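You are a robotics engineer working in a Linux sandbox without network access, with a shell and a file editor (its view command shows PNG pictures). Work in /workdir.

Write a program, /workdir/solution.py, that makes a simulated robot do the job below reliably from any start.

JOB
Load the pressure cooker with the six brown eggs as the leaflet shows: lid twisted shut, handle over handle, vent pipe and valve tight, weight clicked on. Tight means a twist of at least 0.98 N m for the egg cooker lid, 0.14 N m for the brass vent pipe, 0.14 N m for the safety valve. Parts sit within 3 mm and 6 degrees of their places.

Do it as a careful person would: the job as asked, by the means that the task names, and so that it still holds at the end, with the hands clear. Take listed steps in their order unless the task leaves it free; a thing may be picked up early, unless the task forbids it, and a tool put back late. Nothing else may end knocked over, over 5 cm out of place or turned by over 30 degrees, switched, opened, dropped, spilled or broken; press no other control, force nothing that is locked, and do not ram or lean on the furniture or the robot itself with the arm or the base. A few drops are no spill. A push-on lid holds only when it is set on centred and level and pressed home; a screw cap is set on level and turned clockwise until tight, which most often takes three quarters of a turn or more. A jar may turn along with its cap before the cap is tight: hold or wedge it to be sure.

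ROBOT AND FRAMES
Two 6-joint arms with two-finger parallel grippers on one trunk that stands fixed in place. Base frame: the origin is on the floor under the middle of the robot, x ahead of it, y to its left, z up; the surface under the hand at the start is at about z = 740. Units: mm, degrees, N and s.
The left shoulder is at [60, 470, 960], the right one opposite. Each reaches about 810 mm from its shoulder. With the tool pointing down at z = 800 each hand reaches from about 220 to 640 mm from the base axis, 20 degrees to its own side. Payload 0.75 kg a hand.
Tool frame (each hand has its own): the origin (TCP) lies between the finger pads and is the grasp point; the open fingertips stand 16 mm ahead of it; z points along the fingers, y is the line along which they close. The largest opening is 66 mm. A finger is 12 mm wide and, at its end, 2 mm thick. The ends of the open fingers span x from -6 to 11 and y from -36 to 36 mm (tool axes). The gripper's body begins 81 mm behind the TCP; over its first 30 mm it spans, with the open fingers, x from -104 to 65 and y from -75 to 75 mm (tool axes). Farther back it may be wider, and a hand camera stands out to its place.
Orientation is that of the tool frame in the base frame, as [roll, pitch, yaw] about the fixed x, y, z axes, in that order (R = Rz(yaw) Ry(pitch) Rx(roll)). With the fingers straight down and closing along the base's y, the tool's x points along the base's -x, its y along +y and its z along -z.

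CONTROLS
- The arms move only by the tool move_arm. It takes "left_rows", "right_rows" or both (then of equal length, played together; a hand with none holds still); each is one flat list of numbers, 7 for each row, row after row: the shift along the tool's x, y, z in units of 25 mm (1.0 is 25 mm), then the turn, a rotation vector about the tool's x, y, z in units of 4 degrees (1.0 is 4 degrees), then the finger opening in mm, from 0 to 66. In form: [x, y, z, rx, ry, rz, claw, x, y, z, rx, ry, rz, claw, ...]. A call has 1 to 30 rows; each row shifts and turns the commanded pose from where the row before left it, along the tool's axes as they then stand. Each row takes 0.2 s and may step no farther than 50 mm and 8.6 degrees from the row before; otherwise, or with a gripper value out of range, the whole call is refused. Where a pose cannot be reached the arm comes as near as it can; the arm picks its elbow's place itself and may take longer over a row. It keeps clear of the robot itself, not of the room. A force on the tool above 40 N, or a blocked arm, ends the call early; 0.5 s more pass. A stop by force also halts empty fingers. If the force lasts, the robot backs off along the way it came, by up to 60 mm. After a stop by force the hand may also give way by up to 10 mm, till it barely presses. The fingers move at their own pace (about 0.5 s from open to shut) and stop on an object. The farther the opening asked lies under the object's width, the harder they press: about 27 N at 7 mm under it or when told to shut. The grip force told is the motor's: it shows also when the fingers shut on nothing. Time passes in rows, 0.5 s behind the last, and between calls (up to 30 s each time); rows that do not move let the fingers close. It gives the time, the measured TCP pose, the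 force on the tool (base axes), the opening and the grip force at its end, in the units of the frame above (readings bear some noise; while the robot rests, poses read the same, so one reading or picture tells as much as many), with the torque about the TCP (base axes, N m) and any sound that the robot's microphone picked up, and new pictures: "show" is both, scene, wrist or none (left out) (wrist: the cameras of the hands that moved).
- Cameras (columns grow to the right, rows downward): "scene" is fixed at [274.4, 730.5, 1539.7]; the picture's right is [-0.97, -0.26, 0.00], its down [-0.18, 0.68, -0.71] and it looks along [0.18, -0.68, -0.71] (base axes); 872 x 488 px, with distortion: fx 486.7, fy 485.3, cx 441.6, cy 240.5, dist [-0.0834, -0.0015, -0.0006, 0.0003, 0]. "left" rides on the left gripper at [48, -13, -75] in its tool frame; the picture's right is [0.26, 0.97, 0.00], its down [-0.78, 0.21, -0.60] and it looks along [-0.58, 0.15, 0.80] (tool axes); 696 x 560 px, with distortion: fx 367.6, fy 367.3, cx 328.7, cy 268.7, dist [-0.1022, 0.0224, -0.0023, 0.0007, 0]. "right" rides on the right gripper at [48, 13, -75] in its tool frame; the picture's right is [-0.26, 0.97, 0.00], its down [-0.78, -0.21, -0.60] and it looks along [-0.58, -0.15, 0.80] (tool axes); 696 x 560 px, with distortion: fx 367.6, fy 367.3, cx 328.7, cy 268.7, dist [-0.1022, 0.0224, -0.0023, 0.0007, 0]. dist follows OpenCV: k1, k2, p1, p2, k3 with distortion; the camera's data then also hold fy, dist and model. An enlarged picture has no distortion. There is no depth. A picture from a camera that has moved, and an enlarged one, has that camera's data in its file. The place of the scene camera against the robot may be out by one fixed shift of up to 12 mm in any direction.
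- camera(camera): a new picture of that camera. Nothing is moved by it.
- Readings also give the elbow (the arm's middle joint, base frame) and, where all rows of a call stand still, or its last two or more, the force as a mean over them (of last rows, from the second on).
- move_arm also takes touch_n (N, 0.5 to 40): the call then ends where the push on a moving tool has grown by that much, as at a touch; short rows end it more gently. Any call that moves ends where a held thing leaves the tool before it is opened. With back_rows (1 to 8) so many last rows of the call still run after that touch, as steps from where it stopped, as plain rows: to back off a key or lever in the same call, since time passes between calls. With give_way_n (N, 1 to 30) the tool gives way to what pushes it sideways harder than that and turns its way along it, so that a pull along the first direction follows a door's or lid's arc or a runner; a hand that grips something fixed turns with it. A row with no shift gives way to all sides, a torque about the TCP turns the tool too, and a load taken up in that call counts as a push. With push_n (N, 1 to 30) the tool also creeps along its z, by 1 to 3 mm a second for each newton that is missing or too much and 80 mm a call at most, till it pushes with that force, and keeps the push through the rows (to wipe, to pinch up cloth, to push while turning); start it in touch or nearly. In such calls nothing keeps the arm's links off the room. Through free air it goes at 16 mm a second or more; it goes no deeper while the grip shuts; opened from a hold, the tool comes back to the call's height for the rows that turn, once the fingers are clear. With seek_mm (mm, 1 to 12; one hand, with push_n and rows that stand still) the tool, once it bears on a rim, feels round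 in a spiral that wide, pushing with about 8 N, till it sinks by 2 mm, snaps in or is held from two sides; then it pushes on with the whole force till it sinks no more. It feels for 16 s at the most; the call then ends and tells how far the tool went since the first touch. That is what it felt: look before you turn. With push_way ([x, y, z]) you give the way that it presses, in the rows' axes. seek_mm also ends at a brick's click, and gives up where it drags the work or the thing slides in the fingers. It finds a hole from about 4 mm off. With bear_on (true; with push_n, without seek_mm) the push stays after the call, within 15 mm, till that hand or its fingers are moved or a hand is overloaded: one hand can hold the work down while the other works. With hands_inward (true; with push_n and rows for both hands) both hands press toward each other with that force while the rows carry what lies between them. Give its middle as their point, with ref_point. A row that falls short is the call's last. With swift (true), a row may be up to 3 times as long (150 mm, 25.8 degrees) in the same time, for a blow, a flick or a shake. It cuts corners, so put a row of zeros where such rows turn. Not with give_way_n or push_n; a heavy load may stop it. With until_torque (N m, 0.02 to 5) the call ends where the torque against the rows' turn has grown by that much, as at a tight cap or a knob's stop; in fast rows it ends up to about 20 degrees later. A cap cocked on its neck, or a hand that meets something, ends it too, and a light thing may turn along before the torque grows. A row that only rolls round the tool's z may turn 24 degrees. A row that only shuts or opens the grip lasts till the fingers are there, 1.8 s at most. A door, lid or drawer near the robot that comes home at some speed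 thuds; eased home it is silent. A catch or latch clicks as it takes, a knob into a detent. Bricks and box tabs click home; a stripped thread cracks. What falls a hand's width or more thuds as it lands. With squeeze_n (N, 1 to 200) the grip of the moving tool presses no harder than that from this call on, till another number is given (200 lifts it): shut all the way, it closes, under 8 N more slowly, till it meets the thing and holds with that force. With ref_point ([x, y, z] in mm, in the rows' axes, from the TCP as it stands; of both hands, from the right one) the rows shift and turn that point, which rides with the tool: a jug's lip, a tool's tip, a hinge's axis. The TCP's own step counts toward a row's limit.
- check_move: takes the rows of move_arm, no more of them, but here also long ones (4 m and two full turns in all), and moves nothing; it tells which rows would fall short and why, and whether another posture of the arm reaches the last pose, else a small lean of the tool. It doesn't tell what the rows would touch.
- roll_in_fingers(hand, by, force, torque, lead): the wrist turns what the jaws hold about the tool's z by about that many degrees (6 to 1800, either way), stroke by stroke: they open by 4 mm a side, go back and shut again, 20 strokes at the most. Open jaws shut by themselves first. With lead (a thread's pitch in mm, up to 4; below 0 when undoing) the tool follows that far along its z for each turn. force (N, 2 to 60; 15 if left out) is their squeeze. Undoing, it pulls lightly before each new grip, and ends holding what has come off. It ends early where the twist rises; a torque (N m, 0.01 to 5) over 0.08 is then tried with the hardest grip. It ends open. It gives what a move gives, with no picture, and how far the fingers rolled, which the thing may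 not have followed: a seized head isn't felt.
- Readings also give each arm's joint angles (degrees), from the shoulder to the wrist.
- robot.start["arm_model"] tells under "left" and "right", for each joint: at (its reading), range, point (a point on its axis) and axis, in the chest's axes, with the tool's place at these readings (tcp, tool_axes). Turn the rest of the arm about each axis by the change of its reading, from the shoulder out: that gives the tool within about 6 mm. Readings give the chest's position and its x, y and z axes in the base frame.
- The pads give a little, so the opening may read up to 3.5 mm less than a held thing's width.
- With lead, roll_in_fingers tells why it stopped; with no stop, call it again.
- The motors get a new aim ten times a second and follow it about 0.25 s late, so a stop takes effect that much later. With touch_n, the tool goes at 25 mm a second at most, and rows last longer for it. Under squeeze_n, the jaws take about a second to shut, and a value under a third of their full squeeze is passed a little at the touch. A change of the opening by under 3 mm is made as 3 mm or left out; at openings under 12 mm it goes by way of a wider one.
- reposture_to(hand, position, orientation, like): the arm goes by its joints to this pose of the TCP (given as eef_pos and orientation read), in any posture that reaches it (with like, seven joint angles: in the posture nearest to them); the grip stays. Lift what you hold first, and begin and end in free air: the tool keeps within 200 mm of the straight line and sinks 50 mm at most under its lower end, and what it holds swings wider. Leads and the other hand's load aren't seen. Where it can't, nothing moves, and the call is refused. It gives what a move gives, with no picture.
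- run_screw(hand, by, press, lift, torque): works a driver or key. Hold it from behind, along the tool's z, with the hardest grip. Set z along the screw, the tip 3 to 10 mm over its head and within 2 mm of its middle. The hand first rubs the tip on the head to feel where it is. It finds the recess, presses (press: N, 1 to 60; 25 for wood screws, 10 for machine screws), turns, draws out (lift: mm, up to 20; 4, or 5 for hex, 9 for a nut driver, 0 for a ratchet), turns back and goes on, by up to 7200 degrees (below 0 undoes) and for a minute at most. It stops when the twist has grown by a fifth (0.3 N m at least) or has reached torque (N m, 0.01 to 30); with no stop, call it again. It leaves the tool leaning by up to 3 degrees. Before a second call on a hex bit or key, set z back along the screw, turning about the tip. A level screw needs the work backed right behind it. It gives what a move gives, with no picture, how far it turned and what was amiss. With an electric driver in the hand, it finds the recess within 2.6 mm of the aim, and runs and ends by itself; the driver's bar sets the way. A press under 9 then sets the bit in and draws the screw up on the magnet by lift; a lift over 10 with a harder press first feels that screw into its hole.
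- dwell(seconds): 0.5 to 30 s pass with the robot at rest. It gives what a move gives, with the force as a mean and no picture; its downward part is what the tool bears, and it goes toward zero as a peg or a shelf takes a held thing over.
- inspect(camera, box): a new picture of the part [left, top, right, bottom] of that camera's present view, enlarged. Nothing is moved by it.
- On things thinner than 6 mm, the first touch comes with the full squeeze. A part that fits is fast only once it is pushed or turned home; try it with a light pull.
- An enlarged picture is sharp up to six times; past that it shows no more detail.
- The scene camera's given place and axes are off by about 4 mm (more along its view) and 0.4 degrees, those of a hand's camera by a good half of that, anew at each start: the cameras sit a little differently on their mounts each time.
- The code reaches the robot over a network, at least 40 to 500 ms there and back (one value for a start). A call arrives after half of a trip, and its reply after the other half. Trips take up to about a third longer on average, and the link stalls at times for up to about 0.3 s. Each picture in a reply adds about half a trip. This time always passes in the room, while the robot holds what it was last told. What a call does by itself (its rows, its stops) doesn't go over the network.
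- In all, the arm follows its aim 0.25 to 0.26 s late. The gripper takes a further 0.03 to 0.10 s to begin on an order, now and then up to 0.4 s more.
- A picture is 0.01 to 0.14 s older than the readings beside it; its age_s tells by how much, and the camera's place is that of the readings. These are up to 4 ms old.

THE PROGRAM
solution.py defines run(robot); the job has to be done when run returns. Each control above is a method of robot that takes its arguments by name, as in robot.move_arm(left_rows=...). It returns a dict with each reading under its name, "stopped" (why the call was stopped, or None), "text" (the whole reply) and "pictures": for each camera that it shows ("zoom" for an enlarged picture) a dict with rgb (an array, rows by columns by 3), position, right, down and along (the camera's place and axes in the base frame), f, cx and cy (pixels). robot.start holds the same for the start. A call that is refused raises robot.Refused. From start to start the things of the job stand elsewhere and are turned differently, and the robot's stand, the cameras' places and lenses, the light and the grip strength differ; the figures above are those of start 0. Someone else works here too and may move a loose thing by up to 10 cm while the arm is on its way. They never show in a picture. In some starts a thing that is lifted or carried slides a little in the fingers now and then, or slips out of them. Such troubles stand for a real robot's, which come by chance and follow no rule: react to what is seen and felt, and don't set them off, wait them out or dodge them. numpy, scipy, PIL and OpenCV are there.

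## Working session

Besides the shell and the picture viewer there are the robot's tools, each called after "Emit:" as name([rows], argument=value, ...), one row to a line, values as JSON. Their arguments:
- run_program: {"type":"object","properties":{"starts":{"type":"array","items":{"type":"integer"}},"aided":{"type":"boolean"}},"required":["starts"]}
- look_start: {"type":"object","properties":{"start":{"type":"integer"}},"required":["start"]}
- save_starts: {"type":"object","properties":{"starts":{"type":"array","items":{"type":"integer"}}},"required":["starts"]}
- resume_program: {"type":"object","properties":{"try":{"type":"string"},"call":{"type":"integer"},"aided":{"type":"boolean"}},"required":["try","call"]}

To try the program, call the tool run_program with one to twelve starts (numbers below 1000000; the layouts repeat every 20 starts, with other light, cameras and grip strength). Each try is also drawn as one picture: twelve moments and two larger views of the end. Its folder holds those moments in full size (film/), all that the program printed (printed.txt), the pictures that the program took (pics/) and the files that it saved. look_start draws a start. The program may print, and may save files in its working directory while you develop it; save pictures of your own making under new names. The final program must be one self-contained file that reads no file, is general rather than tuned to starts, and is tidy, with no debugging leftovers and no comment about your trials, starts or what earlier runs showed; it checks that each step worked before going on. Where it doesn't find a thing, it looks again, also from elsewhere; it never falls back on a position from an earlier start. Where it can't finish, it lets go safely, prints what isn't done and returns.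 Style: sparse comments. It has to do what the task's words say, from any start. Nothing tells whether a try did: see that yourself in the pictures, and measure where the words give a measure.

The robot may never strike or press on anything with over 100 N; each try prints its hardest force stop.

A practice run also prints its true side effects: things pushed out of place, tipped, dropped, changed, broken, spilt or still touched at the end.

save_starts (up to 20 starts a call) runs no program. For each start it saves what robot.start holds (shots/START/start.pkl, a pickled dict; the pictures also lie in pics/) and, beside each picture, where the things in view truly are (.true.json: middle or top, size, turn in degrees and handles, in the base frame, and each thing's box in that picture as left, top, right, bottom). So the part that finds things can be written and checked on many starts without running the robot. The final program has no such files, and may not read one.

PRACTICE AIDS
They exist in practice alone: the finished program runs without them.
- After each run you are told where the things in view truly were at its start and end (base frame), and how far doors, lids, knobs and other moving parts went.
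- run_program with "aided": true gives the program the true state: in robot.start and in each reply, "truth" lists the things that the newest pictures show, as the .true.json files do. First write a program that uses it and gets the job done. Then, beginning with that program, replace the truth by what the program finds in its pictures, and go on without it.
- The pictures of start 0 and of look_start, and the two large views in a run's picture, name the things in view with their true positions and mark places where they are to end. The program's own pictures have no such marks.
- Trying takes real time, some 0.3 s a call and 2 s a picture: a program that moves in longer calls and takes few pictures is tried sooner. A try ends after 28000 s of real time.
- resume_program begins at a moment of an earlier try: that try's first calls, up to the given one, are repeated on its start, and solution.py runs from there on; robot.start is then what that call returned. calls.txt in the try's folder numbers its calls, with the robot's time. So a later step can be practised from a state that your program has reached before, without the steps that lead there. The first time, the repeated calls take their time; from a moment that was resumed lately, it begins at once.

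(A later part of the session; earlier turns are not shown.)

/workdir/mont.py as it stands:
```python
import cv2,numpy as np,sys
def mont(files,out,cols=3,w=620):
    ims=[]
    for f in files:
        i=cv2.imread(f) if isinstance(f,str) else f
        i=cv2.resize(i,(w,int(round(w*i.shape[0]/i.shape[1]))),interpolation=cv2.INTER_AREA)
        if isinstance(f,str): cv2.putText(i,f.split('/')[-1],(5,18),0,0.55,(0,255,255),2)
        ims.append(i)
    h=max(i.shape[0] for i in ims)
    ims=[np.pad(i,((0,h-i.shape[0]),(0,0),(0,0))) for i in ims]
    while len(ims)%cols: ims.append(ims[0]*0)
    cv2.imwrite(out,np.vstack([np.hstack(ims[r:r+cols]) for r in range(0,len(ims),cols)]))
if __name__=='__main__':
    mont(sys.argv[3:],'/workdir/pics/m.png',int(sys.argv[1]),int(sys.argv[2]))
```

View /workdir/pics/m.png

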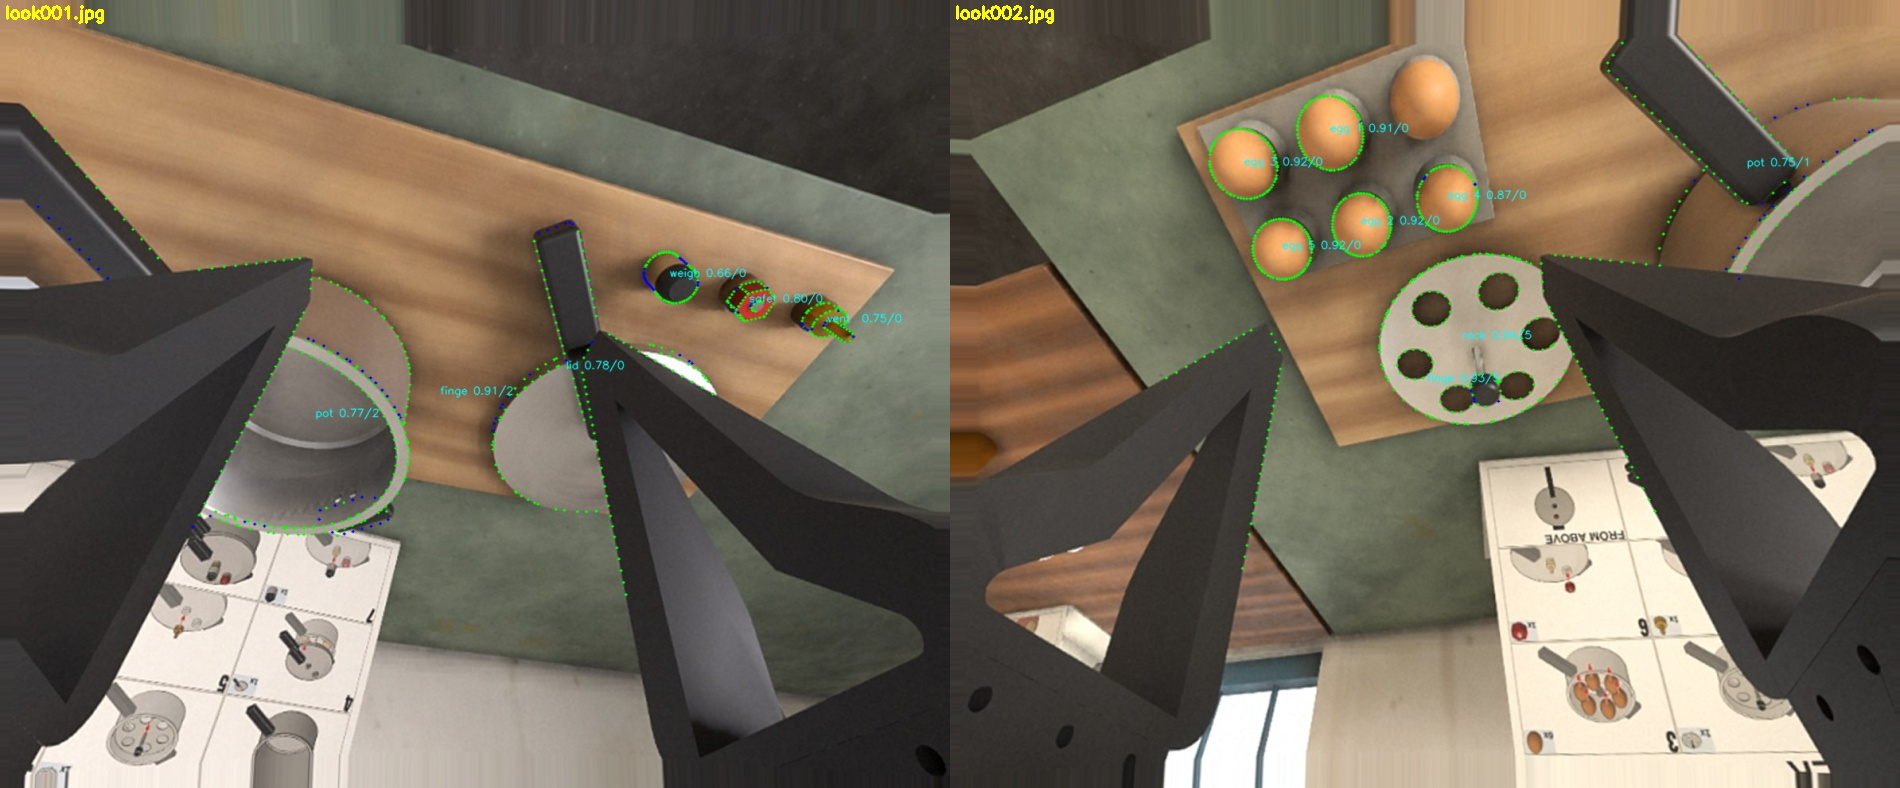

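Emit:
run_program(starts=[0,21,22,23,24,25], aided=true)

```text
start 0: the program ran to its end; ended at 40 s after 19 calls; force stops 0; side effects: none; picture: runs/019_start0/film.png
truly, at the start (base frame, mm): egg rack middle [570.0, -275.0, 797.0], turned -90.0 degrees; brown egg middle [433.0, -270.0, 785.0], turned -90.0 degrees; brown egg middle [433.0, -335.0, 785.0], turned -90.0 degrees; brown egg middle [433.0, -400.0, 785.0], turned -90.0 degrees; brown egg middle [371.0, -270.0, 785.0], turned -90.0 degrees; brown egg middle [371.0, -335.0, 785.0], turned -90.0 degrees; brown egg middle [371.0, -400.0, 785.0], turned -90.0 degrees; egg cooker lid middle [502.0, 237.0, 779.0], turned -55.0 degrees; brass vent pipe middle [380.0, 370.0, 777.0], turned -90.0 degrees; safety valve middle [380.0, 305.0, 768.0], turned -90.0 degrees; whistle weight middle [380.0, 240.0, 770.0], turned -90.0 degrees; egg cooker pot middle [508.0, -51.0, 802.0], turned -50.0 degrees; cooker parts board middle [500.0, -20.0, 754.0], turned -90.0 degrees
truly, at the end (base frame, mm): egg rack middle [570.0, -275.0, 797.0], turned -90.0 degrees; brown egg middle [433.0, -270.0, 785.0], turned -90.0 degrees; brown egg middle [433.0, -335.0, 785.0], turned -90.0 degrees; brown egg middle [433.0, -400.0, 785.0], turned -90.0 degrees; brown egg middle [371.0, -270.0, 785.0], turned -90.0 degrees; brown egg middle [371.0, -335.0, 785.0], turned -90.0 degrees; brown egg middle [371.0, -400.0, 785.0], turned -90.0 degrees; egg cooker lid middle [502.0, 237.0, 779.0], turned -55.0 degrees; brass vent pipe middle [380.0, 370.0, 777.0], turned -90.0 degrees; safety valve middle [380.0, 305.0, 768.0], turned -90.0 degrees; whistle weight middle [380.0, 240.0, 770.0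], turned -90.0 degrees
[ 430.5 -270.7  785. ]; S:egg 3 0.92/0/70 [ 428.5 -335.5  785. ]; S:egg 4 0.88/0/70 [ 426.3 -400.5  785. ]; S:egg 5 0.89/0/70 [ 364.6 -399.   785. ]; S:egg 6 0.88/0/70 [ 367.9 -269.3  785. ]
  look 6 [14] right at [ 461.3 -286.1 1047.4]
   [15] move_arm {} | None | right joints allow a turn about the tool's z of: [220.0, -120.0]
     fingers 0.91/0/81; pot 0.67/3/72 [544.9 -25.3 751.9] 354.9; rack 0.96/1/184 [ 565.2 -281.4  752. ] 29.4; egg 2 0.90/0/64; egg 3 0.92/0/70; egg 4 0.91/0/70; egg 5 0.79/0/28
  look 7 [16] right at [ 451.9 -248.5 1018.9]
   [17] move_arm {} | None | right joints allow a turn about the tool's z of: [70.0, -270.0]
     fingers 0.91/0/81; lid 0.56/2/100 [551.7 265.8 752. ] 214.5; pot 0.69/1/265 [544.9 -23.9 751.9] 354.9; rack 0.96/1/145 [ 566.6 -279.2  752. ] 29.3; weight 0.58/0/27 [380.3 237.8 752. ]; safety valve 0.54/0/44 [381.  302.6 764. ] 59.0; vent pipe 0.54/1/65 [381.8 368.5 764. ]
  look 8 [18] right at [ 440.9 -228.8 1023.3]
   [19] move_arm {} | None | right joints allow a turn about the tool's z of: [150.0, -190.0]
     fingers 0.87/0/81; rack 0.96/0/141 [ 566.3 -279.3  752. ] 29.4; egg 1 0.86/0/58; egg 2 0.86/0/70; egg 3 0.92/0/70; egg 4 0.91/0/70; egg 5 0.78/0/70; egg 6 0.84/0/70
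== checkpoint survey call 19
   pot          [544.4 -23.4 751.9] yaw 354.8 tilt 0.1  err [-0.7 -3.6 -0.1] 134.8
   lid          [551.5 266.8 752. ] yaw 214.5 tilt 0.2  err [ 1.6 -3.8 -0. ] -0.5
   rack         [ 566.7 -279.   752. ] yaw 29.4 tilt 0.1  err [-3.3 -4.   0. ] -0.6
   egg 1        [ 367.6 -337.3  785. ] yaw 1.3 tilt 0.0  err [-3.4 -2.3 -0. ]
   egg 2        [ 430.  -272.9  785. ] yaw 359.8 tilt 0.0  err [-3.  -2.9  0. ]
   egg 3        [ 429.4 -337.9  785. ] yaw 357.4 tilt 0.0  err [-3.6 -2.9  0. ]
   egg 4        [ 428.6 -402.8  785. ] yaw 4.3 tilt 0.0  err [-4.4 -2.8  0. ]
   egg 5        [ 366.8 -402.3  785. ] yaw 359.4 tilt 0.0  err [-4.2 -2.3  0. ]
   egg 6        [ 368.  -272.4  785. ] yaw 356.7 tilt 0.0  err [-3.  -2.4 -0. ]
   vent pipe    [381.9 368.6 764. ] yaw 358.8 tilt 0.0  err [ 1.9 -1.4 -0. ]
   safety valve [381.  302.8 764. ] yaw 59.0 tilt 0.0  err [ 1.  -2.2  0. ] 29.0
   weight       [380.2 238.  752. ] yaw 358.4 tilt 0.0  err [ 0.2 -2.   0. ]
   left off [-1.08, -0.36, -0.26, 4.26, -0.21, -0.76] sd [0.36, 0.47, 0.66, 0.22, 0.39, 0.43] seat [ 0.5  2.  -3.  -0.1  0.1 -0.1]
   right off [-0.5, -0.18, 0.15, 0.36, 0.96, -1.54] sd [0.35, 0.44, 0.6, 0.19, 0.34, 0.4] seat [ 0.2 -2.9  1.1  0.1  0.   0.1]
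cpu 5.735028817

start 21: the program ran to its end; ended at 38 s after 19 calls; force stops 0; side effects: none; picture: runs/019_start21/film.png
truly, at the start (base frame, mm): egg rack middle [570.0, -275.0, 797.0], turned -90.0 degrees; brown egg middle [433.0, -270.0, 785.0], turned -90.0 degrees; brown egg middle [433.0, -335.0, 785.0], turned -90.0 degrees; brown egg middle [433.0, -400.0, 785.0], turned -90.0 degrees; brown egg middle [371.0, -270.0, 785.0], turned -90.0 degrees; brown egg middle [371.0, -335.0, 785.0], turned -90.0 degrees; brown egg middle [371.0, -400.0, 785.0], turned -90.0 degrees; egg cooker lid middle [502.0, 236.0, 779.0], turned -55.0 degrees; brass vent pipe middle [380.0, 370.0, 777.0], turned -90.0 degrees; safety valve middle [380.0, 305.0, 768.0], turned -90.0 degrees; whistle weight middle [380.0, 240.0, 770.0], turned -90.0 degrees; egg cooker pot middle [508.0, -51.0, 802.0], turned -50.0 degrees; cooker parts board middle [500.0, -20.0, 754.0], turned -90.0 degrees
truly, at the end (base frame, mm): egg rack middle [570.0, -275.0, 797.0], turned -90.0 degrees; brown egg middle [433.0, -270.0, 785.0], turned -90.0 degrees; brown egg middle [433.0, -335.0, 785.0], turned -90.0 degrees; brown egg middle [433.0, -400.0, 785.0], turned -90.0 degrees; brown egg middle [371.0, -270.0, 785.0], turned -90.0 degrees; brown egg middle [371.0, -335.0, 785.0], turned -90.0 degrees; brown egg middle [371.0, -400.0, 785.0], turned -90.0 degrees; egg cooker lid middle [502.0, 236.0, 779.0], turned -55.0 degrees; brass vent pipe middle [380.0, 370.0, 777.0], turned -90.0 degrees; safety valve middle [380.0, 305.0, 768.0], turned -90.0 degrees; whistle weight middle [380.0, 240.0, 770.0], turned -90.0 degrees
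egg 1 0.88/0/70 [ 433.6 -267.9  785. ]; S:egg 2 0.87/0/70 [ 371.3 -266.7  785. ]; S:egg 3 0.91/0/70 [ 370.9 -332.2  785. ]; S:egg 4 0.79/0/70 [ 432.9 -333.   785. ]; S:egg 5 0.89/0/70 [ 369.8 -397.3  785. ]; S:NO egg 6 0.42/0/58 [ 535.8 -167.5  785. ]
  look 6 [14] right at [ 463.8 -281.6 1049.2]
   [15] move_arm {} | None | right joints allow a turn about the tool's z of: [220.0, -120.0]
     fingers 0.92/0/80; pot 0.58/8/93 [532.4 -17.3 752. ] 227.2; rack 0.95/6/181 [ 566.9 -267.   752. ] 31.9; egg 1 0.88/0/70; egg 4 0.92/1/70; egg 5 0.80/1/29; S:egg 6 0.91/0/70 [ 435.8 -394.3  785. ]
  look 7 [16] right at [ 450.4 -252.6 1014.9]
   [17] move_arm {} | None | right joints allow a turn about the tool's z of: [70.0, -270.0]
     fingers 0.92/0/81; NO lid 0.42/9/87 [543.2 280.3 751.9] 215.2; pot 0.51/3/287 [533.6 -12.5 752. ] 226.8; rack 0.96/4/175 [ 567.1 -264.8  751.9] 31.9; egg 1 0.85/0/34
  look 8 [18] right at [ 441.7 -228.4 1021.6]
   [19] move_arm {} | None | right joints allow a turn about the tool's z of: [150.0, -190.0]
     fingers 0.92/0/81; NO pot 0.00/0/22 [534.  -11.5 752. ] 226.8; rack 0.96/1/144 [ 567.6 -264.1  751.8] 31.9; egg 1 0.92/0/70; egg 2 0.83/0/70; egg 3 0.78/1/70; egg 4 0.89/1/70; egg 5 0.62/1/70; egg 6 0.91/0/70
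== checkpoint survey call 19
   pot          [534.9 -10.  752. ] yaw 226.8 tilt 0.2  err [-10.2   9.8   0. ] 6.8
   lid          [542.4 280.1 752. ] yaw 214.7 tilt 0.2  err [-7.6  9.6  0. ] -0.3
   rack         [ 568.2 -263.3  751.8] yaw 32.0 tilt 0.3  err [-1.8 11.7 -0.2] 2.0
   egg 1        [ 431.6 -262.4  785. ] yaw 2.3 tilt 0.0  err [-1.4  7.6 -0. ]
   egg 2        [ 370.  -264.4  784.9] yaw 1.9 tilt 0.0  err [-1.   5.6 -0.1]
   egg 3        [ 372.2 -329.7  785. ] yaw 1.7 tilt 0.0  err [1.2 5.3 0. ]
   egg 4        [ 434.  -327.8  785.1] yaw 358.9 tilt 0.0  err [1.  7.2 0.1]
   egg 5        [ 374.1 -395.1  785.1] yaw 1.3 tilt 0.0  err [3.1 4.9 0.1]
   egg 6        [ 435.9 -393.   785. ] yaw 357.3 tilt 0.0  err [2.9 7.  0. ]
   vent pipe    [371.3 381.4 764. ] yaw 1.8 tilt 0.0  err [-8.7 11.4 -0. ]
   safety valve [371.4 315.5 764. ] yaw 0.1 tilt 0.0  err [-8.6 10.5  0. ] -29.9
   weight       [370.9 250.5 752. ] yaw 2.8 tilt 0.0  err [-9.1 10.5  0. ]
   left off [0.76, -0.27, 1.22, -3.9, 1.83, 1.31] sd [0.35, 0.49, 0.69, 0.23, 0.46, 0.51] seat [-2.6  1.7  0.3 -0.3 -0.1 -0. ]
   right off [0.07, -0.23, 0.04, 4.15, -1.06, -2.38] sd [0.36, 0.46, 0.64, 0.23, 0.35, 0.43] seat [2.2 0.4 0.3 0.  0.2 0. ]
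cpu 5.467789326999999

start 22: the program ran to its end; ended at 46 s after 19 calls; force stops 0; side effects: none; picture: runs/019_start22/film.png
truly, at the start (base frame, mm): egg rack middle [570.0, -275.0, 797.0], turned -90.0 degrees; brown egg middle [433.0, -270.0, 785.0], turned -90.0 degrees; brown egg middle [433.0, -335.0, 785.0], turned -90.0 degrees; brown egg middle [433.0, -400.0, 785.0], turned -90.0 degrees; brown egg middle [371.0, -270.0, 785.0], turned -90.0 degrees; brown egg middle [371.0, -335.0, 785.0], turned -90.0 degrees; brown egg middle [371.0, -400.0, 785.0], turned -90.0 degrees; egg cooker lid middle [502.0, 237.0, 779.0], turned -55.0 degrees; brass vent pipe middle [380.0, 370.0, 777.0], turned -90.0 degrees; safety valve middle [380.0, 305.0, 768.0], turned -90.0 degrees; whistle weight middle [380.0, 240.0, 770.0], turned -90.0 degrees; egg cooker pot middle [508.0, -51.0, 802.0], turned -50.0 degrees; cooker parts board middle [500.0, -20.0, 754.0], turned -90.0 degrees
truly, at the end (base frame, mm): egg rack middle [570.0, -275.0, 797.0], turned -90.0 degrees; brown egg middle [433.0, -270.0, 785.0], turned -90.0 degrees; brown egg middle [433.0, -335.0, 785.0], turned -90.0 degrees; brown egg middle [433.0, -400.0, 785.0], turned -90.0 degrees; brown egg middle [371.0, -270.0, 785.0], turned -90.0 degrees; brown egg middle [371.0, -335.0, 785.0], turned -90.0 degrees; brown egg middle [371.0, -400.0, 785.0], turned -90.0 degrees; egg cooker lid middle [502.0, 237.0, 779.0], turned -55.0 degrees; brass vent pipe middle [380.0, 370.0, 777.0], turned -90.0 degrees; safety valve middle [380.0, 305.0, 768.0], turned -90.0 degrees; whistle weight middle [380.0, 240.0, 770.0], turned -90.0 degrees
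268.4  752. ] 29.9; S:egg 1 0.92/0/70 [ 430.8 -263.5  785. ]; S:egg 2 0.89/0/70 [ 368.9 -263.4  785. ]; S:egg 3 0.88/0/70 [ 430.4 -393.   785. ]; S:egg 4 0.92/0/70 [ 430.5 -328.2  785. ]; S:egg 5 0.91/0/70 [ 368.9 -328.2  785. ]; S:egg 6 0.89/0/70 [ 368.8 -392.9  785. ]
  look 6 [14] right at [ 460.9 -280.5 1049.4]
   [15] move_arm {} | None | right joints allow a turn about the tool's z of: [220.0, -120.0]
     fingers 0.91/0/79; NO pot 0.36/6/128 [556.8  -6.1 752. ] 247.1; rack 0.97/0/179 [ 567.6 -265.2  752. ] 31.0; egg 1 0.86/0/70; egg 3 0.89/0/70; egg 4 0.92/0/70; egg 6 0.85/0/35
  look 7 [16] right at [ 450.3 -249.8 1016.5]
   [17] move_arm {} | None | right joints allow a turn about the tool's z of: [70.0, -270.0]
     fingers 0.92/0/79; lid 0.62/5/83 [548.4 273.9 752. ] 215.1; pot 0.58/2/285 [544.7 -14.8 752. ] 245.2; rack 0.97/1/172 [ 569.9 -269.   752. ] 30.1; egg 1 0.85/0/34
  look 8 [18] right at [ 440.7 -229.4 1023.3]
   [19] move_arm {} | None | right joints allow a turn about the tool's z of: [150.0, -190.0]
     fingers 0.84/0/79; NO pot 0.09/0/40 [544.4 -14.9 752. ] 245.2; rack 0.96/0/141 [ 569.8 -269.3  752. ] 30.1; egg 1 0.92/0/70; egg 2 0.84/0/70; egg 3 0.89/0/70; egg 4 0.92/0/70; egg 5 0.86/0/70; egg 6 0.74/0/70
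== checkpoint survey call 19
   pot          [544.4 -15.2 752. ] yaw 245.2 tilt 0.1  err [-0.7  4.7  0. ] 25.2
   lid          [548.7 275.2 751.9] yaw 215.2 tilt 0.1  err [-1.2  4.6 -0.1] 0.2
   rack         [ 570. -269.  752.] yaw 30.1 tilt 0.0  err [ 0.  6. -0.] 0.1
   egg 1        [ 433.2 -264.5  785. ] yaw 1.4 tilt 0.0  err [0.2 5.5 0. ]
   egg 2        [ 371.4 -264.7  785. ] yaw 358.3 tilt 0.0  err [0.4 5.3 0. ]
   egg 3        [ 433.6 -394.1  785. ] yaw 358.7 tilt 0.0  err [0.6 5.9 0. ]
   egg 4        [ 433.4 -329.4  785. ] yaw 357.0 tilt 0.0  err [0.4 5.6 0. ]
   egg 5        [ 371.6 -329.5  785. ] yaw 358.9 tilt 0.0  err [0.6 5.5 0. ]
   egg 6        [ 371.7 -394.3  785. ] yaw 359.3 tilt 0.0  err [ 0.7  5.7 -0. ]
   vent pipe    [377.9 375.  764. ] yaw 357.7 tilt 0.0  err [-2.1  5.  -0. ]
   safety valve [378.2 309.2 764. ] yaw 1.8 tilt 0.0  err [-1.8  4.2  0. ] -28.2
   weight       [378.1 244.2 752. ] yaw 359.7 tilt 0.0  err [-1.9  4.2 -0. ]
   left off [1.2, -0.08, 0.61, -3.38, -0.69, -0.13] sd [0.37, 0.49, 0.67, 0.22, 0.45, 0.52] seat [-0.6 -2.3 -0.2 -0.   0.1  0. ]
   right off [-0.44, 0.25, -0.63, 2.45, 0.33, -0.47] sd [0.35, 0.44, 0.62, 0.2, 0.34, 0.41] seat [ 4.3 -0.8 -1.  -0.2  0.2  0.3]
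cpu 5.633599401000001

start 23: the program ran to its end; ended at 39 s after 19 calls; force stops 0; side effects: none; picture: runs/019_start23/film.png
truly, at the start (base frame, mm): egg rack middle [570.0, -275.0, 797.0], turned -90.0 degrees; brown egg middle [433.0, -270.0, 785.0], turned -90.0 degrees; brown egg middle [433.0, -335.0, 785.0], turned -90.0 degrees; brown egg middle [433.0, -400.0, 785.0], turned -90.0 degrees; brown egg middle [371.0, -270.0, 785.0], turned -90.0 degrees; brown egg middle [371.0, -335.0, 785.0], turned -90.0 degrees; brown egg middle [371.0, -400.0, 785.0], turned -90.0 degrees; egg cooker lid middle [502.0, 237.0, 779.0], turned -55.0 degrees; brass vent pipe middle [380.0, 370.0, 777.0], turned -90.0 degrees; safety valve middle [380.0, 305.0, 768.0], turned -90.0 degrees; whistle weight middle [380.0, 240.0, 770.0], turned -90.0 degrees; egg cooker pot middle [508.0, -51.0, 802.0], turned -50.0 degrees; cooker parts board middle [500.0, -20.0, 754.0], turned -90.0 degrees
truly, at the end (base frame, mm): egg rack middle [570.0, -275.0, 797.0], turned -90.0 degrees; brown egg middle [433.0, -335.0, 785.0], turned -90.0 degrees; brown egg middle [433.0, -400.0, 785.0], turned -90.0 degrees; brown egg middle [371.0, -270.0, 785.0], turned -90.0 degrees; brown egg middle [371.0, -335.0, 785.0], turned -90.0 degrees; brown egg middle [371.0, -400.0, 785.0], turned -90.0 degrees; egg cooker lid middle [502.0, 237.0, 779.0], turned -55.0 degrees; brass vent pipe middle [380.0, 370.0, 777.0], turned -90.0 degrees; safety valve middle [380.0, 305.0, 768.0], turned -90.0 degrees; whistle weight middle [380.0, 240.0, 770.0], turned -90.0 degrees
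[ 434.6 -277.1  785. ]; S:egg 4 0.91/0/70 [ 369.1 -405.9  785. ]; S:egg 5 0.92/0/70 [ 370.9 -341.   785. ]; S:egg 6 0.84/0/70 [ 430.5 -407.9  785. ]
  look 6 [14] right at [ 459.6 -280.7 1049.6]
   [15] move_arm {} | None | right joints allow a turn about the tool's z of: [220.0, -120.0]
     fingers 0.93/0/80; NO pot 0.46/6/115 [531.7 -24.1 752. ] 236.5; rack 0.97/0/186 [ 570.7 -283.5  752. ] 29.2; egg 1 0.92/0/70; egg 3 0.92/0/70; egg 4 0.78/0/35; egg 6 0.91/0/70
  look 7 [16] right at [ 449.4 -249.4 1015.4]
   [17] move_arm {} | None | right joints allow a turn about the tool's z of: [70.0, -270.0]
     fingers 0.91/0/80; lid 0.58/2/93 [544.3 273.8 752. ] 215.9; pot 0.62/2/296 [541.5 -18.1 752. ] 237.9; rack 0.96/2/152 [ 568.5 -273.   752. ] 30.4; weight 0.75/0/30 [372.6 240.8 752. ]; NO safety valve 0.49/0/43 [372.2 305.9 764. ] 59.8; vent pipe 0.54/1/55 [371.3 371.9 763.9]
  look 8 [18] right at [ 441.2 -229.2 1022.2]
   [19] move_arm {} | None | right joints allow a turn about the tool's z of: [150.0, -190.0]
     fingers 0.93/0/80; NO pot 0.00/0/36 [540.5 -18.  751.9] 237.9; rack 0.96/1/142 [ 568.3 -273.   752.1] 30.5; egg 1 0.89/0/70; egg 2 0.89/0/70; egg 3 0.91/0/70; egg 4 0.79/0/70; egg 5 0.83/0/70; egg 6 0.89/0/70
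== checkpoint survey call 19
   pot          [540.4 -18.1 751.9] yaw 237.9 tilt 0.1  err [-4.7  1.7 -0.1] 17.9
   lid          [543.1 272.9 752. ] yaw 215.6 tilt 0.1  err [-6.9  2.3  0. ] 0.6
   rack         [ 568.4 -272.9  752. ] yaw 30.5 tilt 0.1  err [-1.6  2.1  0. ] 0.5
   egg 1        [ 431.9 -334.2  785. ] yaw 359.5 tilt 0.0  err [-1.1  0.8  0. ]
   egg 2        [ 369.5 -269.6  785. ] yaw 0.0 tilt 0.0  err [-1.5  0.4 -0. ]
   egg 3        [ 431.4 -269.2  785. ] yaw 2.6 tilt 0.0  err [-1.6  0.8  0. ]
   egg 4        [ 370.4 -399.5  785. ] yaw 358.3 tilt 0.0  err [-0.6  0.5  0. ]
   egg 5        [ 370.  -334.7  785. ] yaw 1.8 tilt 0.0  err [-1.   0.3  0. ]
   egg 6        [ 432.3 -399.2  784.9] yaw 6.2 tilt 0.0  err [-0.7  0.8 -0.1]
   vent pipe    [371.3 371.8 763.9] yaw 355.1 tilt 0.0  err [-8.7  1.8 -0.1]
   safety valve [372.1 306.1 764. ] yaw 59.7 tilt 0.0  err [-7.9  1.1  0. ] 29.7
   weight       [372.5 241.  752. ] yaw 1.8 tilt 0.0  err [-7.5  1.   0. ]
   left off [-0.59, -0.23, -0.17, 1.11, 2.53, -2.97] sd [0.35, 0.47, 0.65, 0.21, 0.37, 0.41] seat [-1.2 -0.8  1.  -0.2 -0.1 -0.1]
   right off [1.21, -0.22, 0.3, -2.19, -0.55, -0.81] sd [0.35, 0.43, 0.6, 0.19, 0.34, 0.41] seat [ 0.5  0.2 -0.6  0.  -0.  -0. ]
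cpu 5.282404897

start 24: the program ran to its end; ended at 39 s after 19 calls; force stops 0; side effects: none; picture: runs/019_start24/film.png
truly, at the start (base frame, mm): egg rack middle [570.0, -275.0, 797.0], turned -90.0 degrees; brown egg middle [433.0, -270.0, 785.0], turned -90.0 degrees; brown egg middle [433.0, -335.0, 785.0], turned -90.0 degrees; brown egg middle [433.0, -400.0, 785.0], turned -90.0 degrees; brown egg middle [371.0, -270.0, 785.0], turned -90.0 degrees; brown egg middle [371.0, -335.0, 785.0], turned -90.0 degrees; brown egg middle [371.0, -400.0, 785.0], turned -90.0 degrees; egg cooker lid middle [502.0, 236.0, 779.0], turned -55.0 degrees; brass vent pipe middle [380.0, 370.0, 777.0], turned -90.0 degrees; safety valve middle [380.0, 305.0, 768.0], turned -90.0 degrees; whistle weight middle [380.0, 240.0, 770.0], turned -90.0 degrees; egg cooker pot middle [508.0, -51.0, 802.0], turned -50.0 degrees; cooker parts board middle [500.0, -20.0, 754.0], turned -90.0 degrees
truly, at the end (base frame, mm): egg rack middle [570.0, -275.0, 797.0], turned -90.0 degrees; brown egg middle [433.0, -270.0, 785.0], turned -90.0 degrees; brown egg middle [433.0, -335.0, 785.0], turned -90.0 degrees; brown egg middle [433.0, -400.0, 785.0], turned -90.0 degrees; brown egg middle [371.0, -270.0, 785.0], turned -90.0 degrees; brown egg middle [371.0, -335.0, 785.0], turned -90.0 degrees; brown egg middle [371.0, -400.0, 785.0], turned -90.0 degrees; egg cooker lid middle [502.0, 236.0, 779.0], turned -55.0 degrees; brass vent pipe middle [380.0, 370.0, 777.0], turned -90.0 degrees; safety valve middle [380.0, 305.0, 768.0], turned -90.0 degrees; whistle weight middle [380.0, 240.0, 770.0], turned -90.0 degrees
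 785. ]; S:egg 4 0.92/0/70 [ 428.2 -268.4  785. ]; S:egg 5 0.86/0/70 [ 432.9 -397.8  785. ]; S:egg 6 0.92/0/70 [ 371.4 -400.   785. ]
  look 6 [14] right at [ 460.3 -279.9 1047.4]
   [15] move_arm {} | None | right joints allow a turn about the tool's z of: [220.0, -120.0]
     NO fingers 0.70/1/83; pot 0.59/10/84 [529.4 -33.8 751.9] 297.5; rack 0.94/23/185 [ 560.2 -282.3  752. ] 31.8; egg 1 0.88/2/70; egg 4 0.92/0/70; egg 5 0.92/1/70; egg 6 0.87/1/39
  look 7 [16] right at [ 448.3 -249.7 1017.1]
   [17] move_arm {} | None | right joints allow a turn about the tool's z of: [70.0, -270.0]
     NO fingers 0.69/0/83; NO lid 0.46/21/85 [547.4 264.  752. ] 213.1; pot 0.62/14/284 [529.5 -24.4 751.8] 296.9; rack 0.84/8/152 [ 561.8 -277.2  752.1] 31.5; NO weight 0.00/0/25 [375.8 243.3 752. ]; NO safety valve 0.09/0/48 [378.7 308.2 764.1] 57.6; NO vent pipe 0.00/0/63 [380.2 373.9 764. ]
  look 8 [18] right at [ 442.5 -228.7 1022.5]
   [19] move_arm {} | None | right joints allow a turn about the tool's z of: [150.0, -190.0]
     fingers 0.71/2/83; NO pot 0.09/0/39 [530.2 -23.1 751.8] 296.9; rack 0.94/1/138 [ 561.5 -276.8  752.1] 31.5; egg 1 0.91/1/70; egg 2 0.92/0/70; egg 3 0.88/0/52; egg 4 0.89/0/70; egg 5 0.87/0/70; egg 6 0.78/0/70
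== checkpoint survey call 19
   pot          [529.9 -23.4 751.8] yaw 296.9 tilt 0.1  err [-15.2  -3.6  -0.2] 76.9
   lid          [546.9 266.6 752. ] yaw 212.7 tilt 0.2  err [-3. -4. -0.] -2.3
   rack         [ 561.5 -277.   752.1] yaw 31.5 tilt 0.1  err [-8.5 -2.   0.1] 1.5
   egg 1        [ 426.2 -340.5  785. ] yaw 356.4 tilt 0.0  err [-6.8 -5.5 -0. ]
   egg 2        [ 362.9 -277.3  785. ] yaw 0.9 tilt 0.0  err [-8.1 -7.3  0. ]
   egg 3        [ 364.8 -342.   785. ] yaw 359.4 tilt 0.0  err [-6.2 -7.  -0. ]
   egg 4        [ 424.6 -275.8  785. ] yaw 0.5 tilt 0.0  err [-8.4 -5.8  0. ]
   egg 5        [ 427.9 -405.3  785. ] yaw 0.9 tilt 0.0  err [-5.1 -5.3  0. ]
   egg 6        [ 366.2 -406.6  785. ] yaw 359.9 tilt 0.0  err [-4.8 -6.6  0. ]
   vent pipe    [380.2 374.1 764. ] yaw 356.2 tilt 0.0  err [ 0.2  4.1 -0. ]
   safety valve [378.7 308.3 764.1] yaw 57.6 tilt 0.0  err [-1.3  3.3  0.1] 27.6
   weight       [375.7 243.3 752. ] yaw 0.6 tilt 0.0  err [-4.3  3.3  0. ]
   left off [0.53, -1.05, 0.88, 0.49, -0.97, -1.9] sd [0.35, 0.44, 0.62, 0.22, 0.37, 0.45] seat [-0.1 -0.   0.8 -0.  -0.4 -0.1]
   right off [0.18, -1.28, 0.77, -0.27, 2.1, 0.88] sd [0.35, 0.44, 0.61, 0.23, 0.35, 0.42] seat [-0.5 -1.5  2.  -0.2  0.   0.1]
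cpu 4.625011654

start 25: the program ran to its end; ended at 40 s after 19 calls; force stops 0; side effects: none; picture: runs/019_start25/film.png
truly, at the start (base frame, mm): egg rack middle [570.0, -275.0, 797.0], turned -90.0 degrees; brown egg middle [433.0, -270.0, 785.0], turned -90.0 degrees; brown egg middle [433.0, -335.0, 785.0], turned -90.0 degrees; brown egg middle [433.0, -400.0, 785.0], turned -90.0 degrees; brown egg middle [371.0, -270.0, 785.0], turned -90.0 degrees; brown egg middle [371.0, -335.0, 785.0], turned -90.0 degrees; brown egg middle [371.0, -400.0, 785.0], turned -90.0 degrees; egg cooker lid middle [502.0, 237.0, 779.0], turned -55.0 degrees; brass vent pipe middle [380.0, 370.0, 777.0], turned -90.0 degrees; safety valve middle [380.0, 305.0, 768.0], turned -90.0 degrees; whistle weight middle [380.0, 240.0, 770.0], turned -90.0 degrees; egg cooker pot middle [508.0, -51.0, 802.0], turned -50.0 degrees; cooker parts board middle [500.0, -20.0, 754.0], turned -90.0 degrees
truly, at the end (base frame, mm): egg rack middle [570.0, -275.0, 797.0], turned -90.0 degrees; brown egg middle [433.0, -270.0, 785.0], turned -90.0 degrees; brown egg middle [433.0, -335.0, 785.0], turned -90.0 degrees; brown egg middle [433.0, -400.0, 785.0], turned -90.0 degrees; brown egg middle [371.0, -270.0, 785.0], turned -90.0 degrees; brown egg middle [371.0, -335.0, 785.0], turned -90.0 degrees; brown egg middle [371.0, -400.0, 785.0], turned -90.0 degrees; egg cooker lid middle [502.0, 237.0, 779.0], turned -55.0 degrees; brass vent pipe middle [380.0, 370.0, 777.0], turned -90.0 degrees; safety valve middle [380.0, 305.0, 768.0], turned -90.0 degrees; whistle weight middle [380.0, 240.0, 770.0], turned -90.0 degrees
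2 -12.  752. ] 220.1; S:rack 0.90/12/125 [ 566.1 -269.   751.9] 30.2; S:egg 1 0.87/0/70 [ 370.6 -396.2  785. ]; S:egg 2 0.84/0/70 [ 370.5 -331.7  785. ]; S:egg 3 0.88/0/70 [ 431.8 -330.6  785. ]; S:egg 4 0.91/0/70 [ 432.  -265.7  785. ]; S:egg 5 0.92/0/70 [ 370.6 -266.5  785. ]; S:egg 6 0.83/0/70 [ 431.4 -394.6  785. ]
  look 6 [14] right at [ 460.7 -279.4 1051. ]
   [15] move_arm {} | None | right joints allow a turn about the tool's z of: [230.0, -120.0]
     fingers 0.92/0/82; pot 0.69/4/87 [544.  -13.3 752. ] 220.1; rack 0.96/13/179 [ 567.1 -268.5  751.9] 30.1; egg 1 0.80/0/40; egg 3 0.88/1/70; egg 4 0.92/1/70; egg 6 0.84/2/70
  look 7 [16] right at [ 450.1 -251.6 1015.6]
   [17] move_arm {} | None | right joints allow a turn about the tool's z of: [80.0, -260.0]
     fingers 0.91/0/82; lid 0.54/6/86 [545.1 274.8 752.1] 215.6; pot 0.72/5/286 [543.5 -16.5 752. ] 220.3; rack 0.96/6/164 [ 568.6 -270.8  751.9] 30.3; egg 4 0.82/0/27
  look 8 [18] right at [ 443.1 -230.2 1021. ]
   [19] move_arm {} | None | right joints allow a turn about the tool's z of: [160.0, -180.0]
     fingers 0.92/1/82; rack 0.96/1/138 [ 568.7 -270.7  751.9] 30.3; egg 1 0.72/0/70; egg 2 0.86/0/70; egg 3 0.89/0/70; egg 4 0.89/0/70; egg 5 0.91/0/70; egg 6 0.84/0/70
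== checkpoint survey call 19
   pot          [543.6 -16.7 752. ] yaw 220.4 tilt 0.3  err [-1.6  3.1  0. ] 0.4
   lid          [545.2 274.3 752. ] yaw 215.6 tilt 0.0  err [-4.8  3.8  0. ] 0.6
   rack         [ 569.1 -270.2  751.8] yaw 30.3 tilt 0.1  err [-0.9  4.8 -0.2] 0.3
   egg 1        [ 371.7 -396.5  785. ] yaw 1.2 tilt 0.0  err [0.7 3.5 0. ]
   egg 2        [ 371.3 -331.9  785. ] yaw 359.5 tilt 0.0  err [0.3 3.1 0. ]
   egg 3        [ 432.9 -331.3  785. ] yaw 0.1 tilt 0.0  err [-0.1  3.7  0. ]
   egg 4        [ 432.6 -266.5  785.1] yaw 0.7 tilt 0.0  err [-0.4  3.5  0.1]
   egg 5        [ 370.8 -267.1  785.1] yaw 0.7 tilt 0.0  err [-0.2  2.9  0.1]
   egg 6        [ 433.2 -396.   784.9] yaw 5.4 tilt 0.0  err [ 0.2  4.  -0.1]
   vent pipe    [373.4 372.8 764. ] yaw 358.6 tilt 0.0  err [-6.6  2.8 -0. ]
   safety valve [374.4 307.6 764. ] yaw 0.6 tilt 0.0  err [-5.6  2.6  0. ] -29.4
   weight       [374.8 242.5 752. ] yaw 358.7 tilt 0.0  err [-5.2  2.5 -0. ]
   left off [1.46, 0.13, 0.44, -4.33, 0.49, 0.64] sd [0.34, 0.49, 0.68, 0.22, 0.45, 0.5] seat [-1.4  0.3  0.  -0.2  0.1 -0. ]
   right off [2.49, 0.45, -0.55, -5.11, -0.62, 5.27] sd [0.35, 0.41, 0.57, 0.2, 0.34, 0.43] seat [-1.4  0.8  0.9  0.1  0.1  0.1]
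cpu 5.126882663
```

```bash
cd /workdir && head -20 runs/019_start24/printed.txt | cut -c1-420; python3 mont.py 3 660 runs/019_start24/look00[1-8].jpg; cat runs/019_start24/pics/000_right.json
```

```text
   [1] move_arm {} | None | right joints allow a turn about the tool's z of: [150.0, -190.0]
   [2] move_arm {} | None | left joints allow a turn about the tool's z of: [200.0, -140.0]
  look 1 [3] left at [ 328.3  291.5 1062.2]
   [4] move_arm {} | None | left joints allow a turn about the tool's z of: [200.0, -150.0]
     fingers 0.91/1/80; S:lid 0.68/1/153 [547.5 270.1 752. ] 215.4; S:pot 0.65/0/25 [546.3 -21.9 752. ] 300.1; S:safety valve 0.76/0/70 [379.5 304.8 764. ] 1.4; S:NO vent pipe 0.59/0/70 [378.2 369.6 764. ]; S:NO vent pipe 0.45/0/70 [382.1 240.9 764. ]; S:weight 0.67/0/70 [379.4 239.7 752. ]
  look 2 [5] left at [ 459.4  281.  1048.9]
   [6] move_arm {} | None | left joints allow a turn about the tool's z of: [120.0, -220.0]
     fingers 0.93/0/80; lid 0.87/2/165 [551.3 268.8 752. ] 214.9; pot 0.51/1/81 [545.7 -20.1 752. ] 299.8; S:vent pipe 0.64/0/38 [379.9 372.2 764. ]
  look 3 [7] left at [ 451.9  250.8 1015.6]
   [8] move_arm {} | None | left joints allow a turn about the tool's z of: [270.0, -70.0]
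     fingers 0.90/0/80; lid 0.83/2/164 [552.1 270.6 752. ] 215.1; pot 0.59/2/256 [548.4 -21.1 752. ] 300.0
  look 4 [9] left at [ 440.2  228.6 1021.6]
   [10] move_arm {} | None | left joints allow a turn about the tool's z of: [190.0, -150.0]
   [11] move_arm {} | None | right joints allow a turn about the tool's z of: [140.0, -200.0]
     fingers 0.90/0/81; lid 0.96/1/153 [552.8 270.2 752. ] 215.1; weight 0.76/1/70 [382.8 240.2 752. ]; safety valve 0.79/1/70 [383.3 305.2 764. ] 59.7; vent pipe 0.67/1/67 [382.4 369.8 764. ]
  look 5 [12] right at [ 330.9 -295.2 1058.2]
   [13] move_arm {} | None | right joints allow a turn about the tool's z of: [150.0, -200.0]
     fingers 0.71/2/83; NO pot 0.33/2/48 [546.  -22.8 751.9] 299.6; S:rack 0.89/2/155 [ 565.7 -267.7  752. ] 32.1; S:egg 1 0.92/0/70 [ 431.2 -332.7  785. ]; S:egg 2 0.92/0/70 [ 367.  -270.7  785. ]; S:egg 3 0.92/0/70 [ 369.2 -335.5  785. ]; S:egg 4 0.92/0/70 [ 428.2 -268.4  785. ]; S:egg 5 0.86/0/70 [ 432.9 -397.8  785. ]; S:egg 6 0.92/0/70 [ 371.4 -400.   785. ]
  look 6 [14] right at [ 460.3 -279.9 1047.4]
   [15] move_arm {} | None | right joints allow a turn about the tool's z of: [220.0, -120.0]
{"position": [280.3, -248.9, 1140.4], "right": [0.253, 0.9673, -0.0146], "down": [0.7848, -0.1964, 0.5877], "along": [0.5656, -0.1602, -0.809], "f": 367.6, "cx": 328.7, "cy": 268.7, "fy": 367.3, "dist": [-0.1022, 0.0224, -0.0023, 0.0007, 0], "model": "radial", "age_s": 0.042}
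```

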